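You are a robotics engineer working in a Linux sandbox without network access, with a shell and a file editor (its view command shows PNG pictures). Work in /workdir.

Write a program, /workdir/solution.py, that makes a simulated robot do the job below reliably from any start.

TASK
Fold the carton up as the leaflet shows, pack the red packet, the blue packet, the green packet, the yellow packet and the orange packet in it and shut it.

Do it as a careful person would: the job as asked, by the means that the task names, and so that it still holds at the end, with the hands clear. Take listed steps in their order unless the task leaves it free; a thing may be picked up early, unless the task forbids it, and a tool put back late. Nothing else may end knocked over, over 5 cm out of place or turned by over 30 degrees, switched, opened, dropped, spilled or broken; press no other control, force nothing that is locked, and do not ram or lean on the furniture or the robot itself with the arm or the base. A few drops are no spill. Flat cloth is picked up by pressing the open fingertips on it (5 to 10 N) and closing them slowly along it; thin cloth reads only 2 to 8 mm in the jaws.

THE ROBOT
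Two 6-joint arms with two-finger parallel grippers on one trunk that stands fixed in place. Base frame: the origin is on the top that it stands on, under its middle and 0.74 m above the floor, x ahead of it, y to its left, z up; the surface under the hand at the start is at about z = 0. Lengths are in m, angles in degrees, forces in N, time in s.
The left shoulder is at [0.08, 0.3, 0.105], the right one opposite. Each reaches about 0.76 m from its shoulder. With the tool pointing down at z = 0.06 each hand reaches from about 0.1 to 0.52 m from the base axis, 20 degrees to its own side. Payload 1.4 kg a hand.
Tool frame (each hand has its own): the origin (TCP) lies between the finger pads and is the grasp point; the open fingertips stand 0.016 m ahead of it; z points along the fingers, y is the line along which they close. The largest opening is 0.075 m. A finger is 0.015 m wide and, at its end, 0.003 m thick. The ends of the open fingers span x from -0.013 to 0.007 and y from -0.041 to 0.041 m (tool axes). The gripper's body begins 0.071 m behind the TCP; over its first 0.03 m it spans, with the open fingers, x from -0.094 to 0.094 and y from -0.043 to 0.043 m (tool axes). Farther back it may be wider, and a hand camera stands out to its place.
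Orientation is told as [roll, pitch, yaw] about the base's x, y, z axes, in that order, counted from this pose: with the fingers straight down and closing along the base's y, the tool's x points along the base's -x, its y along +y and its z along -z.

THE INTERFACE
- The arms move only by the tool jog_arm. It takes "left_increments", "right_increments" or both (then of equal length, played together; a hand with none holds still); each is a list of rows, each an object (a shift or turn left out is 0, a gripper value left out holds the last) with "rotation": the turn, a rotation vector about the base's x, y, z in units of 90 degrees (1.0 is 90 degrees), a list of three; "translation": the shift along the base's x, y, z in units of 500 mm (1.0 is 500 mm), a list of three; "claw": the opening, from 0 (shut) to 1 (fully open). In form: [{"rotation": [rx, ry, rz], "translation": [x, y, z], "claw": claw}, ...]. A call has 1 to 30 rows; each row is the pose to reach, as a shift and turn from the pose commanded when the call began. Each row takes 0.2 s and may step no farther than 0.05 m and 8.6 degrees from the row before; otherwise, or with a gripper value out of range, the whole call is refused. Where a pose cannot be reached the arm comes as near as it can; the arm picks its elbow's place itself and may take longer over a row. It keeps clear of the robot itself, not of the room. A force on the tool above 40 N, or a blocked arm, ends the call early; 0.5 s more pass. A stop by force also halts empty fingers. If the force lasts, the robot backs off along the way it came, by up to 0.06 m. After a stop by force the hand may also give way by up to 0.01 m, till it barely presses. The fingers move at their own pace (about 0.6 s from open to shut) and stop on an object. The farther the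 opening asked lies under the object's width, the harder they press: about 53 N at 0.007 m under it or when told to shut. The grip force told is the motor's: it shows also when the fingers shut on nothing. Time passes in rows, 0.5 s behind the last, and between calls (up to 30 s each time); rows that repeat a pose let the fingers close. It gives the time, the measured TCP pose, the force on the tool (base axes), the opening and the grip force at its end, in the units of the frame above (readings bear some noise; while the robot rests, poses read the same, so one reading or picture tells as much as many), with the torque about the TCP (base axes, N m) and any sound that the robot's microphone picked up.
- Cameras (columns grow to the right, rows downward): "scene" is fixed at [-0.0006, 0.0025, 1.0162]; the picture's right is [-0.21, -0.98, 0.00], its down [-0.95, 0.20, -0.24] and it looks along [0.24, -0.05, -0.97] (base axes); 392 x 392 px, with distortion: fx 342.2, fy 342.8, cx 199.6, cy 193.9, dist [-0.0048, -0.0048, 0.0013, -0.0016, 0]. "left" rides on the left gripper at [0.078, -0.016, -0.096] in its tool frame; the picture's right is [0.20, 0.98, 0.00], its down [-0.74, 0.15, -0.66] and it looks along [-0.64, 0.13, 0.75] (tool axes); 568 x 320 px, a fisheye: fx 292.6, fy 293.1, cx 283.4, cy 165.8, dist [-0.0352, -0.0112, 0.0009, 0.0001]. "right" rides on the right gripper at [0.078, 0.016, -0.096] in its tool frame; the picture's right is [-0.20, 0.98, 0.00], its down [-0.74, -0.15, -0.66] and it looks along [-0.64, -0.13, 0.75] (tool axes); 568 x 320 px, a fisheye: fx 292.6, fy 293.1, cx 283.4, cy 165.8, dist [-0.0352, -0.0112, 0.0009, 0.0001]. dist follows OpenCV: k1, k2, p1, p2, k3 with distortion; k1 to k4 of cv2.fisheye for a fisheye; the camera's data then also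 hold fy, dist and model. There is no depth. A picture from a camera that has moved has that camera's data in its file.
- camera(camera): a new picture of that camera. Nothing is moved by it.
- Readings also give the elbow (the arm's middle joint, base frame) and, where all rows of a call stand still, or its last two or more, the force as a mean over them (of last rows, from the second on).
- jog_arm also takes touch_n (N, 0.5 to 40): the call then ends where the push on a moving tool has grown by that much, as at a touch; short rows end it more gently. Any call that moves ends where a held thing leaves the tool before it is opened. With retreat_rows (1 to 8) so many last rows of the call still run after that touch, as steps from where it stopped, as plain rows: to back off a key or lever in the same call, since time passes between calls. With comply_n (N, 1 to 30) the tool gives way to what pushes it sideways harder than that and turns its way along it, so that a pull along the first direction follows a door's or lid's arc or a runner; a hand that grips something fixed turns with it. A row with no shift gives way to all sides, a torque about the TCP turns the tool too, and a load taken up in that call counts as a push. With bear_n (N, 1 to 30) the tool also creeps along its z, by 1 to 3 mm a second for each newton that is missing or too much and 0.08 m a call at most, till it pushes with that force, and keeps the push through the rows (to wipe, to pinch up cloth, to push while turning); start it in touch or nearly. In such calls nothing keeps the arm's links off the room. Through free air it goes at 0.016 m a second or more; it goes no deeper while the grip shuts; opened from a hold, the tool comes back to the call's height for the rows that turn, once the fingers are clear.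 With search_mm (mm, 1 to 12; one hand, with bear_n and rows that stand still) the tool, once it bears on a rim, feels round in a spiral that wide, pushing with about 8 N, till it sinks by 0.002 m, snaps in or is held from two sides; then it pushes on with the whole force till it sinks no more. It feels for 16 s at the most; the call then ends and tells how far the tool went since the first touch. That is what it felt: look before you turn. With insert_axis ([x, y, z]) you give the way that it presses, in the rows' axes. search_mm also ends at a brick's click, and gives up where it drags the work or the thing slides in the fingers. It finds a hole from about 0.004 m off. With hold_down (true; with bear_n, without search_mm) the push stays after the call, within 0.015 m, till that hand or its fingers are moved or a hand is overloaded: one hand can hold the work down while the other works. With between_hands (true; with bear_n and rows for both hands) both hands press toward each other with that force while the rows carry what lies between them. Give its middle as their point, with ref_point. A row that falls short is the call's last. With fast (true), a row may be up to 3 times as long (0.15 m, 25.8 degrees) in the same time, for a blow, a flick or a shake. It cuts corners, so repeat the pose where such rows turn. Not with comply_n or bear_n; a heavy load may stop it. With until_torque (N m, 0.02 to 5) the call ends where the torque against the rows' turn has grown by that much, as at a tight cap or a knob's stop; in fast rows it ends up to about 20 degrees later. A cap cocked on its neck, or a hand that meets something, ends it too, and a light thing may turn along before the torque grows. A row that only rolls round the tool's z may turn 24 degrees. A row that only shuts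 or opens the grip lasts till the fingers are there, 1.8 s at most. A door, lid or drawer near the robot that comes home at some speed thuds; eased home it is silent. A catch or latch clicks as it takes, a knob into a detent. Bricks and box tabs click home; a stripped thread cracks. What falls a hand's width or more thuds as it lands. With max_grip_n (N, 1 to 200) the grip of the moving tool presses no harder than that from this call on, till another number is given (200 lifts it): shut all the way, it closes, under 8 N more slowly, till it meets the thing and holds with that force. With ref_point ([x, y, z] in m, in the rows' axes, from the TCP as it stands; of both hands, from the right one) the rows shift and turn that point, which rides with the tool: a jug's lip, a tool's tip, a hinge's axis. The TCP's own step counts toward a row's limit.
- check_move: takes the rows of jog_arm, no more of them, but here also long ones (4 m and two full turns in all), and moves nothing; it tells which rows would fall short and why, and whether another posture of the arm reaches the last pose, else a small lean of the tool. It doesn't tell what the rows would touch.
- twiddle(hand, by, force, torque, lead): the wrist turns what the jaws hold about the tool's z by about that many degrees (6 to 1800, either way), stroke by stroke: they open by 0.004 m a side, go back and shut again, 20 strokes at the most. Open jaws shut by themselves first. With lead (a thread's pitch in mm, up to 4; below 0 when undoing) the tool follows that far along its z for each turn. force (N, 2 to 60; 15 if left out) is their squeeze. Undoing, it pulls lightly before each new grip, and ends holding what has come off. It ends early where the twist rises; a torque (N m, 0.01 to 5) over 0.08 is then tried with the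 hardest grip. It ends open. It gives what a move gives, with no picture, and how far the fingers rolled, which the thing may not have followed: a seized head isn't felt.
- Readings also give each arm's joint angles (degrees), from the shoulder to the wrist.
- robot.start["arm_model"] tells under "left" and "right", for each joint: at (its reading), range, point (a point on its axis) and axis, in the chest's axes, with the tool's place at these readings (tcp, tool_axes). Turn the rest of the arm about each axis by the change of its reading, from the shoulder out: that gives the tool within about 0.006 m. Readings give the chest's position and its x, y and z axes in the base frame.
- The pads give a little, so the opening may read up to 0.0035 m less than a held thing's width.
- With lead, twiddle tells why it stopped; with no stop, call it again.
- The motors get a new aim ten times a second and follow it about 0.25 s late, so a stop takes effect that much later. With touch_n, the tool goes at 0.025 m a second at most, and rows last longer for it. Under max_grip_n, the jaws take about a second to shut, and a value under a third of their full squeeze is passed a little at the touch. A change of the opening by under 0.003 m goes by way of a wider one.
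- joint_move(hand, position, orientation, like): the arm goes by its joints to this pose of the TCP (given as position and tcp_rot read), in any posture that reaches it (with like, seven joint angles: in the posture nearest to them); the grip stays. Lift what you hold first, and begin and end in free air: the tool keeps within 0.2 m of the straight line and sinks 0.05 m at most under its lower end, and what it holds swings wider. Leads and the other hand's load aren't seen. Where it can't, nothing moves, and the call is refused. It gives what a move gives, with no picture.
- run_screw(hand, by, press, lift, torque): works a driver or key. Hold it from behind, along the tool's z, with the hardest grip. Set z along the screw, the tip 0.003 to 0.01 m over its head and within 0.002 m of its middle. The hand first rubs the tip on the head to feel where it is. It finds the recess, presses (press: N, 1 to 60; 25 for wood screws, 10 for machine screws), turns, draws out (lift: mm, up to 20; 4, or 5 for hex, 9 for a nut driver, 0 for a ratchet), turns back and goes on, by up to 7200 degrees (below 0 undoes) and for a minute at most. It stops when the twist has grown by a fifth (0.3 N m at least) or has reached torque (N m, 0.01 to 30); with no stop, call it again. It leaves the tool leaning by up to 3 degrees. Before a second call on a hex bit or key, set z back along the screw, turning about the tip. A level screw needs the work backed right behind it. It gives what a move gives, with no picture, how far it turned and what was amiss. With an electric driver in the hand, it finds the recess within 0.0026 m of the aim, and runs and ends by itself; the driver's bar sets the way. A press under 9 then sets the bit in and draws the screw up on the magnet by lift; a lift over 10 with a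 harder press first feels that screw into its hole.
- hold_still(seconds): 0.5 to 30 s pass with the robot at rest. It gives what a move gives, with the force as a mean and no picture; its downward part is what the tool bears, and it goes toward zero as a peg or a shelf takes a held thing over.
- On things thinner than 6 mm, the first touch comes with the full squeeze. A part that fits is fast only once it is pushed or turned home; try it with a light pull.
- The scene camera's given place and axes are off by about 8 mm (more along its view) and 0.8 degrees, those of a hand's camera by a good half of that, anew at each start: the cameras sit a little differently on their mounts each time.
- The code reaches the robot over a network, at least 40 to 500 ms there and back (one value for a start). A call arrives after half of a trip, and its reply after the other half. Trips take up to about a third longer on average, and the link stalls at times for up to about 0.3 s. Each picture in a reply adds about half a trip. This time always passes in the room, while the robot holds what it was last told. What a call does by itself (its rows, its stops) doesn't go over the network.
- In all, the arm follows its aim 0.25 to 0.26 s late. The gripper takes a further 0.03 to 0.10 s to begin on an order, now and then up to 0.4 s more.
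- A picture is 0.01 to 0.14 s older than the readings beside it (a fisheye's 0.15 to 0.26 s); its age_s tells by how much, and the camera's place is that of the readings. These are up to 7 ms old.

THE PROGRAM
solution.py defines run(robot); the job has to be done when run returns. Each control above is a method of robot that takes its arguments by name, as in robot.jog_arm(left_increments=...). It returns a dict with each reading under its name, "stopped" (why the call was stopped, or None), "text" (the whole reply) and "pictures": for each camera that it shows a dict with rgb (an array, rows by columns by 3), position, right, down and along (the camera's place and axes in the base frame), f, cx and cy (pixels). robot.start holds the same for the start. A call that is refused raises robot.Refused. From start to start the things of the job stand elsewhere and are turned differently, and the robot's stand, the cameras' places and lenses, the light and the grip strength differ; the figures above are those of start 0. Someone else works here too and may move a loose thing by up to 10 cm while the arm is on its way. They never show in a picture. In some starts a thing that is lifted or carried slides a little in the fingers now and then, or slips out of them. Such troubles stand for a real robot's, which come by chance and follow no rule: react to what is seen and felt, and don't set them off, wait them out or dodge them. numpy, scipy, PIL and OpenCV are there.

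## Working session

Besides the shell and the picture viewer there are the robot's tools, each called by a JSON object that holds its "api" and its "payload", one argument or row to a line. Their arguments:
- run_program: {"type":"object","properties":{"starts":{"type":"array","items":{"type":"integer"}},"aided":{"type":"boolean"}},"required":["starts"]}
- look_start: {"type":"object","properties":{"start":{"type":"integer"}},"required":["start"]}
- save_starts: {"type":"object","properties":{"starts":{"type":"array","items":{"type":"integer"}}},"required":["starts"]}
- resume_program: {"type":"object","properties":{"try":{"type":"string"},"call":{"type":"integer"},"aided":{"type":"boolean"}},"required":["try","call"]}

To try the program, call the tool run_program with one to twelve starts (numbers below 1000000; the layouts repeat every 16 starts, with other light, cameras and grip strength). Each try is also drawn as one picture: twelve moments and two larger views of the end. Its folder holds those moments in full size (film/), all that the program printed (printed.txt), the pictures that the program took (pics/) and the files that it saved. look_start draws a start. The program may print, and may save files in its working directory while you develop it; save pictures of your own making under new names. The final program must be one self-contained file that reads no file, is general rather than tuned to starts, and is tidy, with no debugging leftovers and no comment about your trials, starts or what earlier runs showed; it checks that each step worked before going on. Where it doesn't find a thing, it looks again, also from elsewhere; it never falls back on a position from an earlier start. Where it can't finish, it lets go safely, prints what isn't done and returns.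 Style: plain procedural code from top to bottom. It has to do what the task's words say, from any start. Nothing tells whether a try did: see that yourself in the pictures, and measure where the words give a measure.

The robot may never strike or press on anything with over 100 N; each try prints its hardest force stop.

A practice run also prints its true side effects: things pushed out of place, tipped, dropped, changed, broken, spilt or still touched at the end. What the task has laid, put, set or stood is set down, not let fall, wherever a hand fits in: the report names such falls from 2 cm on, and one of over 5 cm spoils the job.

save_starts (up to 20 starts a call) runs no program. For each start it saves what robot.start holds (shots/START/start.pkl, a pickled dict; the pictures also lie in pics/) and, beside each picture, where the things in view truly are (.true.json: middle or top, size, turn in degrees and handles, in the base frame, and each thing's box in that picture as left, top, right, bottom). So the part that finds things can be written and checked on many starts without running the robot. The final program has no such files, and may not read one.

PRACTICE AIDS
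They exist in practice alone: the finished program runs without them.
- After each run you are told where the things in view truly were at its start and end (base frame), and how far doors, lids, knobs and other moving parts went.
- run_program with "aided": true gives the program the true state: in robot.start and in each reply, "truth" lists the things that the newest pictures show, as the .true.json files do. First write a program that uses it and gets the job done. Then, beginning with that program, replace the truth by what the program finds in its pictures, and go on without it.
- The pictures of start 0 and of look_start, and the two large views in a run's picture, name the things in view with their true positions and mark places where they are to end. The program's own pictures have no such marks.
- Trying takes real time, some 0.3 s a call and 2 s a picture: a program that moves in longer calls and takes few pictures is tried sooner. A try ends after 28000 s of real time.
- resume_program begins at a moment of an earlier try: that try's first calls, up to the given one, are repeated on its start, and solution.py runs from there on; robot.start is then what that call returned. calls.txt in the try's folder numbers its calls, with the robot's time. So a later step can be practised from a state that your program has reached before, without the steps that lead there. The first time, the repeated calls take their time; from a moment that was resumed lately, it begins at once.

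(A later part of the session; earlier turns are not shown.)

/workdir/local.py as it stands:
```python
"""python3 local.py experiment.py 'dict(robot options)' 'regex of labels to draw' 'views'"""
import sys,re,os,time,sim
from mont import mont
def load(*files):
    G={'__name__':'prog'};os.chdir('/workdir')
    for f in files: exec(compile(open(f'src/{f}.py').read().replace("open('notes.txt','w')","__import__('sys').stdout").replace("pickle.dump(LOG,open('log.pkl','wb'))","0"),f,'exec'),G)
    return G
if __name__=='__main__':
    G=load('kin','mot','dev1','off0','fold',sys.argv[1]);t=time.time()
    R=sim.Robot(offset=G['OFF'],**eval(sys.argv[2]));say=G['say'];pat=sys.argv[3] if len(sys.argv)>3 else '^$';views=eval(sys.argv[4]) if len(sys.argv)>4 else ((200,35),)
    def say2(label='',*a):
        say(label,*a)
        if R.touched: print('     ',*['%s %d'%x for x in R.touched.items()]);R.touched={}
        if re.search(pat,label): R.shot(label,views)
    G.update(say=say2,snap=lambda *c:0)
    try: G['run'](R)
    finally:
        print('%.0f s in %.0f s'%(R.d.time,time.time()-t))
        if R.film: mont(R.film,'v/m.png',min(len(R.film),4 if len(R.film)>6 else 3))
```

```bash
cd /workdir && ls && cat mk.sh last.sh && wc -l src/*.py sim.py local.py && cat src/kin.py src/mot.py
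```

```text
dev.py
kin0.py
last.sh
local.py
mk.sh
mont.py
pics
runs
shots
sim.py
solution.py
src
start0
t1.py
t10.py
t11.py
t12.py
t13.py
t14.py
t15.py
t16.py
t2.py
t3.py
t4.py
t5.py
t6.py
t7.py
t8.py
t9.py
tr.py
tr2.py
v
cd /workdir; cat src/kin.py src/mot.py src/dev1.py src/off0.py src/fold.py src/$1.py > solution.py
R=$(ls -dt runs/* | head -1); echo $R; cat $R/notes.txt
P=$(ls $R/pics/*.png 2>/dev/null | grep -v /000_)
[ -n "$P" ] && python3 mont.py ${1:-3} ${2:-1} 1 $P
   48 src/cam.py
   46 src/dev0.py
   53 src/dev1.py
   22 src/e1.py
   19 src/e2.py
   21 src/e3.py
   26 src/e4.py
   22 src/e5.py
   32 src/e6.py
   26 src/e7.py
   22 src/e8.py
   15 src/e9.py
  111 src/fold.py
  105 src/kin.py
  154 src/mot.py
    1 src/off0.py
  176 sim.py
   19 local.py
  918 total
import numpy as np
import cv2
from scipy.spatial.transform import Rotation

HANDS = ('left', 'right')
SIDE = {'left': 1.0, 'right': -1.0}

# ---------------------------------------------------------------- kinematics
DOWN = np.diag([-1.0, 1.0, -1.0])
FLANGE = np.array([[0.0, 0, 1], [0, 1, 0], [-1, 0, 0]])
WRIST_TO_TCP = np.array([0.044, 0.0, 0.1663])
UPPER, FORE, FORE_RISE, WRIST = 0.264, 0.245, 0.06, 0.074
Q_LOW = np.radians([-148, -88, -88, -88, -88, -118])
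Q_HIGH = np.radians([148, 118, 85, 88, 88, 118])


def rx(a):
    c, s = np.cos(a), np.sin(a)
    return np.array([[1, 0, 0], [0, c, -s], [0, s, c]])


def ry(a):
    c, s = np.cos(a), np.sin(a)
    return np.array([[c, 0, s], [0, 1, 0], [-s, 0, c]])


def rz(a):
    c, s = np.cos(a), np.sin(a)
    return np.array([[c, -s, 0], [s, c, 0], [0, 0, 1]])


def turn(vector):
    return cv2.Rodrigues(np.asarray(vector, float))[0]


def turn_vector(R):
    return Rotation.from_matrix(R).as_rotvec()


def frame(R=np.eye(3), p=(0, 0, 0)):
    T = np.eye(4)
    T[:3, :3], T[:3, 3] = R, p
    return T


def inverse(T):
    return frame(T[:3, :3].T, -T[:3, :3].T @ T[:3, 3])


def apply(T, points):
    return np.asarray(points, float) @ T[:3, :3].T + T[:3, 3]


def chain(hand, q):
    """The tool's frame, and a point and the axis of each joint."""
    R = rz(q[0])
    p = np.array([0.06, 0.3 * SIDE[hand], 0.105])
    points, axes = [p], [R[:, 2]]
    for link, rotation, angle, axis in (((0.02, 0, 0), ry, q[1], 1), ((0, 0, UPPER), ry, q[2], 1),
                                        ((FORE, 0, FORE_RISE), ry, q[3], 1), ((WRIST, 0, 0), rz, q[4], 2),
                                        ((0, 0, 0), rx, q[5], 0)):
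        p = p + R @ link
        points.append(p)
        axes.append(R[:, axis])
        R = R @ rotation(angle)
    R = R @ FLANGE
    return frame(R, p + R @ WRIST_TO_TCP), np.array(points), np.array(axes)


def forward(hand, q):
    return chain(hand, q)[0]


def joints_for(hand, T):
    """The joint angles of a tool frame; the elbow's lies outside its range where it is too far."""
    R = T[:3, :3]
    w = T[:3, 3] - R @ WRIST_TO_TCP - (0.06, 0.3 * SIDE[hand], 0.105)
    swing = np.arctan2(w[1], w[0])
    M = rz(-swing) @ R @ FLANGE.T
    pitch = np.arctan2(-M[2, 0], M[0, 0])
    lean = np.arcsin(np.clip(M[1, 0], -1, 1))
    roll = np.arctan2(-M[1, 2], M[1, 1])
    x = np.hypot(w[0], w[1]) - 0.02 - WRIST * np.cos(pitch)
    z = w[2] + WRIST * np.sin(pitch)
    fore = np.hypot(FORE, FORE_RISE)
    bend = np.arccos(np.clip((x * x + z * z - UPPER ** 2 - fore ** 2) / (2 * UPPER * fore), -1, 1))
    shoulder = np.arctan2(x, z) - np.arctan2(fore * np.sin(bend), UPPER + fore * np.cos(bend))
    elbow = bend - np.arctan2(FORE, FORE_RISE) if bend > 0 else -np.pi
    return np.array([swing, shoulder, elbow, pitch - shoulder - elbow, lean, roll])


def joint_room(hand, T):
    """Degrees left to the nearest end of a joint at this tool frame."""
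    q = joints_for(hand, T)
    return np.degrees(min((q - Q_LOW).min(), (Q_HIGH - q).min()))


def joints_read(reply, hand):
    a, s = reply[hand + '_joint angles'], SIDE[hand]
    return np.radians([-s * a[0], a[1], a[3] - 90, a[4], s * (a[5] - 90), -s * a[6]])


def tool_read(reply, hand):
    R = Rotation.from_euler('xyz', reply[hand + '_tcp_rot'], degrees=True).as_matrix() @ DOWN
    return frame(R, reply[hand + '_position'])


# ---------------------------------------------------------------- moving the soft arms
STIFFNESS = np.array([80.0, 80, 80, 10, 10, 10])
TIP = np.array([0.0015, 0.0, 0.016])
OPENING = 0.075
arms = {hand: {'lead': 1.0} for hand in HANDS}
world = {}


class Trouble(Exception):
    pass


def note(*words):
    pass


def take_reply(reply):
    world['reply'] = reply
    world['heard'] = world.get('heard', '') + str(reply.get('sound', ''))
    for hand in HANDS:
        arms[hand]['read'] = joints_for(hand, tool_read(reply, hand))
    return reply


def tool(hand):
    """Where the tool truly is, by the readings and the calibration."""
    return forward(hand, arms[hand]['read'] + arms[hand]['offset'])


def tip(hand):
    return apply(tool(hand), TIP)


def jacobian(hand, q):
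    T, points, axes = chain(hand, q)
    return np.hstack([np.cross(axes, apply(T, TIP) - points), axes]).T


def friction(q):
    """How far each joint trails its aim while it moves."""
    return np.radians([0.45, 0.55 + 0.11 * abs(5.4 + 8.1 * np.sin(q[1])), 1.07, 1.12, 1.0, 0.85])


def blend(A, B, share):
    R = turn(share * turn_vector(B[:3, :3] @ A[:3, :3].T)) @ A[:3, :3]
    return frame(R, apply(A, TIP) * (1 - share) + apply(B, TIP) * share - R @ TIP)


def apart(A, B):
    return np.linalg.norm(A[:3, 3] - B[:3, 3]), np.degrees(np.linalg.norm(turn_vector(A[:3, :3] @ B[:3, :3].T)))


def take_over(hand):
    """Make the arm's aim known again by sending it to where it stands."""
    arm = arms[hand]
    T = forward(hand, np.clip(arm['read'], Q_LOW + 0.02, Q_HIGH - 0.02))
    angles = Rotation.from_matrix(T[:3, :3] @ DOWN).as_euler('xyz', degrees=True)
    try:
        take_reply(world['robot'].joint_move(hand=hand, position=T[:3, 3].tolist(), orientation=angles.tolist()))
    except world['robot'].Refused as e:
        note('refused', e)
    arm.update(sent=joints_for(hand, T), way=np.zeros(6), aim=tool(hand), force=np.zeros(6))


def send(tracks, **options):
    """Play rows of (joint aims, claw) for one or both hands."""
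    rows = {hand: [] for hand in tracks}
    last = {hand: arms[hand]['sent'] for hand in tracks}
    for step in zip(*tracks.values()):
        step = {hand: (np.clip(q, Q_LOW + 0.01, Q_HIGH - 0.01), claw) for hand, (q, claw) in zip(tracks, step)}
        gaps = np.array([apart(forward(hand, last[hand]), forward(hand, step[hand][0])) for hand in tracks])
        parts = int((gaps / (0.045, 8.0)).max()) + 1
        for hand, (q, claw) in step.items():
            rows[hand] += [(last[hand] + (q - last[hand]) * (i + 1) / parts, claw) for i in range(parts)]
            last[hand] = q
    for first in range(0, len(next(iter(rows.values()))), 30):
        arguments = {}
        for hand in tracks:
            start = forward(hand, arms[hand]['sent'])
            arguments[hand + '_increments'] = []
            for q, claw in rows[hand][first:first + 30]:
                T = forward(hand, q)
                arguments[hand + '_increments'].append({
                    'translation': ((T - start)[:3, 3] / 0.5).tolist(),
                    'rotation': (turn_vector(T[:3, :3] @ start[:3, :3].T) / (np.pi / 2)).tolist(),
                    'claw': float(claw)})
                arms[hand]['sent'] = q
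        reply = take_reply(world['robot'].jog_arm(**arguments, **options))
        if reply['stopped'] or 'out of reach' in reply['text']:
            for hand in tracks:
                take_over(hand)
            return False
    return True


def pose(T=None, claw=None, force=None, pace=0.02, rows=1, torque=(0, 0, 0), lead=None):
    """One stop on a hand's way: tool frame, claw, the force it bears on with, and the way per row."""
    return dict(aim=T, claw=claw, force=None if force is None else np.r_[force, torque], pace=pace, rows=rows,
                lead=1.0 if lead is None and T is not None else lead)


def move(tight=None, options=None, **ways):
    """Lead the hands through their stops; the k-th stops of both hands are reached together."""
    tracks = {hand: [] for hand in ways}
    ways = {hand: way if isinstance(way, list) else [way] for hand, way in ways.items()}
    for k in range(max(map(len, ways.values()))):
        stops, count = {}, 1
        for hand, way in ways.items():
            stop = dict(way[k] if k < len(way) else pose())
            if stop['force'] is None and stop['aim'] is not None:
                stop['force'] = np.zeros(6)
            stops[hand] = stop = {key: arms[hand][key] if value is None else value for key, value in stop.items()}
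            far, turned = apart(arms[hand]['aim'], stop['aim'])
            count = max(count, stop['rows'], int(max(far / stop['pace'], turned / 7.0)) + 1)
        for hand, stop in stops.items():
            arm = arms[hand]
            before = joints_for(hand, arm['aim'])
            for share in np.arange(1, count + 1) / count:
                q = joints_for(hand, blend(arm['aim'], stop['aim'], share))
                if (q < Q_LOW - 0.03).any() or (q > Q_HIGH + 0.03).any():
                    raise Trouble('the %s arm does not reach there' % hand + str(np.degrees(q)))
                force = arm['force'] * (1 - share) + np.asarray(stop['force']) * share
                arm['way'] = np.clip(arm['way'] + (q - before) / np.radians(0.15), -1, 1)
                lead = arm['way'] * friction(q) * (arm['lead'] * (1 - share) + stop['lead'] * share) + np.radians([0, -0.14, -0.15, 0, 0, 0])
                aim = q - arm['offset'] + lead + jacobian(hand, q).T @ force / STIFFNESS
                tracks[hand].append((aim, arm['claw'] + (stop['claw'] - arm['claw']) * share))
                before = q
            arm.update(aim=stop['aim'], claw=stop['claw'], lead=stop['lead'], force=np.asarray(stop['force'], float))
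    for track in tracks.values():
        track.append(track[-1])
    done = send(tracks, **(options or {}))
    if done and tight:
        settle(list(ways), tight)
    return done


def settle(hands, tolerance):
    """Take out what friction has left between the free hands and their aims."""
    for _ in range(3):
        tracks = {}
        for hand in hands:
            arm = arms[hand]
            if not arm['force'].any() and np.linalg.norm(tip(hand) - apply(arm['aim'], TIP)) > tolerance:
                q = joints_for(hand, arm['aim']) - arm['offset']
                miss = np.clip(q - arm['read'], -0.03, 0.03)
                counts = np.abs(miss) * np.linalg.norm(jacobian(hand, q)[:3], axis=0) > 0.4 * tolerance
                onward = np.sign(miss) * (arm['sent'] - arm['read']) > 0.4 * friction(q)
                aim = np.where(onward, arm['sent'] + miss, q + np.sign(miss) * friction(q) * 0.9)
                arm['way'] = np.where(counts, np.sign(miss), arm['way'])
                tracks[hand] = [(np.where(counts, aim, arm['sent']), arm['claw'])]
        if not tracks or not send(tracks):
            return
```

```bash
cd /workdir && cat src/fold.py src/dev1.py src/off0.py src/e9.py
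```

```text
# ---------------------------------------------------------------- folding
def other(hand):
    return 'left' if hand == 'right' else 'right'


def cos_sin(degrees):
    return np.cos(np.radians(degrees)), np.sin(np.radians(degrees))


def spot(site, hand, x, y, z, lean=0, pitch=-10, yaw=0, finger=0):
    """A tool frame from its fingertip in mm; y, lean and finger count toward the hand's own side."""
    s = SIDE[hand]
    R = site[:3, :3] @ rz(np.radians(s * yaw)) @ rx(np.radians(-s * lean)) @ ry(np.radians(pitch)) @ DOWN
    return frame(R, apply(site, np.array([x, s * y, z]) / 1000) - R @ (TIP + [0, s * finger / 1000, 0]))


def hinged(point, axis, degrees):
    """The turn about a line through a point given in mm."""
    R, p = turn(np.radians(degrees) * np.array(axis)), np.array(point) / 1000
    return frame(R, p - R @ p)


def toward(site, hand, x, y, z):
    return site[:3, :3] @ (x, SIDE[hand] * y, z)


def above(T, height=0.065, claw=None):
    return pose(frame(p=(0, 0, max(0, height - apply(T, TIP)[2]))) @ T, claw, pace=0.035)


def raised(hand, height=0.065):
    return [pose(force=(0, 0, 0), rows=2)] * bool(arms[hand]['force'].any()) + [above(arms[hand]['aim'], height)]


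def rest(seconds):
    take_reply(world['robot'].hold_still(seconds=seconds))
    say('rest', ())


def parked(hand):
    return pose(spot(np.eye(4), hand, 270, 230, 100, 15, -15), pace=0.04)


def hold_down(site, hand, x, y, **angles):
    at = lambda z: spot(site, hand, x, y, z, **{'lean': 25, **angles})
    return [pose(at(70), 0, pace=0.04), pose(at(16)), pose(at(5), rows=4), pose(force=(0, 0, -14), rows=3, lead=0)]


def prise(site, hand, x, edge, pitch=-10):
    """Pinch a flat panel's edge against a fingertip on the card, and rock the hand to lift it."""
    at = lambda z, lean: spot(site, hand, x, edge - 69, z, lean, pitch, finger=-37.5)

    def pressed(lean, down, inward, moment, rows):
        T, force = at(3, lean), toward(site, hand, 0, -inward, -down)
        torque = np.cross(T[:3, 1] * -0.034 * SIDE[hand], force) + site[:3, 0] * SIDE[hand] * moment
        return pose(T, force=force, torque=torque, rows=rows, lead=0.2)

    go('down', **{hand: [pose(at(70, 2.5), 1, pace=0.04), pose(at(14, 2.5)), pose(at(3, 2.5), rows=4),
                         pressed(2.5, 18, 0, 0, 4)], other(hand): parked(other(hand))})
    go('rock', options={'max_grip_n': 10}, **{hand: [pose(claw=0), pose(rows=2), pressed(-2, 23, 3, 0.06, 2),
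                                                      pressed(-10, 23, 3, 0.15, 2), pressed(-23, 23, 3, 0.15, 3)]})
    lifted = world['reply'][hand + '_gripper_width'] > 0.05
    go('prised', **{hand: [pose(claw=1), pose(rows=3), pressed(-23, 15, 0, 0, 1), pose(at(4, -23), rows=2), pose(at(25, -15))]})
    return lifted


def fold_over(site, hand, x, hinge, length, goal, holder, lean=30, pitch=-10):
    """Push a lifted panel over with the outer finger while the other hand holds the card down."""
    at = lambda y, z, lean=lean: spot(site, hand, x, y, z, lean, pitch, finger=37.5)

    def arc(angle):
        c, s = cos_sin(angle)
        r = length - np.interp(angle, (0, 30, 60), (0, 4, 11))
        push = np.interp(angle, (0, 20, 90, 140, 160), (0, 2, 5.5, 10, 14))
        return pose(at(hinge + r * c + 1.5 * s, 1.5 + r * s - 1.5 * c, np.interp(angle, (100, 140), (lean, min(lean, 20)))),
                    force=toward(site, hand, 0, -push * s, push * min(c, 0.3)))

    go('beside', options={'max_grip_n': 200}, **{hand: [pose(at(hinge + length + 10, 70), 1, pace=0.04), pose(at(hinge + length + 10, 18)),
                           pose(at(hinge + length + 7, 5), rows=4)], other(hand): holder})
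    for aa in ((8, 18, 28), (40, 52, 64), np.linspace(76, goal, 7)):
        go('over', **{hand: [arc(a) for a in aa]})
    rest(3)
    go('off', **{hand: [pose(at(hinge - 0.6 * length, 0.7 * length, min(lean, 20)), rows=3),
                        pose(at(hinge - 0.3 * length, 65, min(lean, 20)), rows=3)]})


def fold_ear(box, hand, end):
    """Sweep an ear (end -1 in front, 1 behind) round its corner with the shut fingers."""
    wall = box @ hinged((0, SIDE[hand] * 96.5, 1.5), (SIDE[hand], 0, 0), -18)
    finger = np.array([(x, s * y, z) for x, y, z in ((6.5, 2.7, 0), (-5.5, 2.7, 0), (6.5, 7, -22), (-23, 4, -22))
                       for s in (-1, 1)])

    def arc(angle, z=22, clear=0, push=None):
        angles = {'lean': np.interp(angle, (0, 90), (-12, 5)), 'pitch': -15 if end < 0 else -3, 'yaw': np.interp(angle, (0, 60, 120), (-5, -10, -45)) if end < 0 else 10}
        outline = finger @ spot(np.eye(4), 'left', 0, 0, 0, **angles)[:2, :3].T
        c, s = cos_sin(angle)
        along, inward = np.array([end * c, -s]), np.array([-end * s, -c])
        depth = outline @ inward
        near = np.exp(depth / 4)
        middle = near @ outline @ along / near.sum()
        x, y = (end * 63.2, 96.5) + along * (32 - middle) - inward * (depth.max() + 1.5 + clear)
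        push = inward * (np.interp(angle, (0, 20, 140), (0, 1.5, 4.5)) if push is None else push)
        return pose(spot(wall, hand, x, y, z, **angles), 0, toward(wall, hand, *push, 0))

    go('ear0', **{hand: [above(arc(0, clear=12)['aim'], claw=0), arc(0, clear=12)]})
    go('ear1', **{hand: [arc(a) for a in range(0, 80, 15)]})
    go('ear2', **{hand: [arc(a) for a in range(90, 141, 10)]})
    rest(3)
    go('ear3', **{hand: [arc(120, 28), arc(100, 40, push=0), above(arc(90)['aim'])]})

import pickle, time
np.set_printoptions(precision=1,suppress=True,linewidth=170)
LOG=[]; TRUE={}; NOTES=open('notes.txt','w')
def note(*w): print(*w,file=NOTES,flush=True)
class Spy:
    def __init__(s,r): s.r=r; s.Refused=r.Refused; s.start=r.start; s.n=0
    def __getattr__(s,name):
        def call(**kw):
            r=getattr(s.r,name)(**kw); s.n+=1
            for t in r.get('truth',[]): TRUE[t['name'].replace('carton ','')]=dict(t,n=s.n)
            for l in r['text'].split('\n'):
                if not l.startswith(('left_','right_','chest','clock','taken')) and 'joints allow' not in l: note('   !',s.n,name,l)
            return r
        return call
SHORT={'left side':'LS','right side':'RS','left front ear':'LF','right front ear':'RF','left back ear':'LB','right back ear':'RB','front wall':'F','wall top':'T','inner wall':'I','back wall':'B','lid':'L','lid flap':'P','left lid wing':'LW','right lid wing':'RW'}
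def true_box():
    c=TRUE['carton'];a=np.radians(c['yaw']+90)
    return frame(rz(a),c['centre'][:2]+[0])
LAST={}
def say(label='',hands=HANDS):
    n=world['robot'].n;B=inverse(true_box());r=world['reply'];c=TRUE['carton'];I=lambda v:','.join('%d'%x for x in np.round(v));out=[]
    now={'box':I([*(np.array(c['centre'])*1000),c['yaw']+90,c['tilt']]),**{SHORT[k]:'%d'%round(t['now']) for k,t in sorted(TRUE.items()) if k in SHORT}}
    out=['%s=%s'%(k,v) for k,v in now.items() if LAST.get(k,'0')!=v];LAST.update(now)
    note(n,label,*out,*['| %s %s e%s f%s w%.0f'%(h[0],I(apply(B,tip(h))*1000),I(B[:3,:3]@(tip(h)-apply(arms[h]['aim'],TIP))*1000),I(B[:3,:3]@r[h+'_ft_force']),r[h+'_gripper_width']*1000) for h in hands])
def snap(*cams):
  for cam in cams:
    r=world['robot'].camera(camera=cam)
    LOG.append((cam,r['pictures'][cam],{h:dict(a) for h,a in arms.items()},r.get('truth'),world['robot'].n))
def at(p,yaw=0,pitch=0,roll=0,finger=0,B=None):
    B=world['box'] if B is None else B
    R=B[:3,:3]@rz(np.radians(yaw))@rx(np.radians(roll))@ry(np.radians(pitch))@DOWN
    return frame(R,apply(B,np.array(p)/1000)-R@(TIP+[0,finger/1000,0]))
def run(robot):
    world['robot']=Spy(robot); take_reply(robot.start if 'clock' in robot.start else robot.hold_still(seconds=0.5))
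    for t in robot.start.get('truth',[]): TRUE[t['name'].replace('carton ','')]=dict(t,n=0)
    for h in HANDS:
        a=arms[h];a.update(offset=np.radians(OFF[h]),sent=a['read'],way=np.zeros(6),force=np.zeros(6),claw=min(1,max(0,world['reply'][h+'_gripper_width']/OPENING)));a['aim']=tool(h)
        if world['reply']['clock']>0: take_over(h)
    world['box']=true_box()
    try: main()
    except Trouble as e: note('TROUBLE',e)
    finally: pickle.dump(LOG,open('log.pkl','wb'))
def still(t=.5,l='still'):
    take_reply(world['robot'].hold_still(seconds=t)); say(l)
def about(T,p,axis,deg):
    B=world['box'];R=turn(B[:3,:3]@np.array(axis,float)*np.radians(deg));c=apply(B,np.array(p)/1000)
    return frame(R,c-R@c)@T
def go(label='',**k):
    ok=move(**k); say(label,[h for h in HANDS if h in k])
    if not ok: raise Trouble('stopped at '+label)
def locate():
    world['box']=true_box(); return world['box']
OFF={'left':[-0.47, 0.48, -0.47, 0.37, 2.69, 0.2],'right':[0.58, 0.69, -1.06, 1.02, -1.37, -0.15]}
def main():
    box=locate()
    go(left=raised('left',.02)+hold_down(box,'left',-15,45)[1:],right=raised('right'))
    fold_ear(box,'right',-1);fold_ear(box,'right',1)
    go(left=raised('left'));box=locate();hand='left'
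    at = lambda y, z: spot(box, hand, 0, y, z, 20, finger=37.5)
    go(right=hold_down(box,'right',-15,45),left=[pose(at(125,60),1),pose(at(118,35))])
    def arc(a):
        c,s=cos_sin(a);push=np.interp(a,(70,100,140),(0,4,11))
        return pose(at(96.5+34*c+1.5*s,1.5+34*s-1.5*c),force=toward(box,hand,0,-push*s,push*min(c,.3)))
    go('on',left=[arc(a) for a in (80,100,115,130,143)]);rest(4)
    go('off',left=[pose(at(70,32),rows=2),pose(at(85,62),rows=2)])
    fold_ear(box,'left',-1);fold_ear(box,'left',1)
    go(right=raised('right'))
    go(left=parked('left'),right=parked('right'))
```

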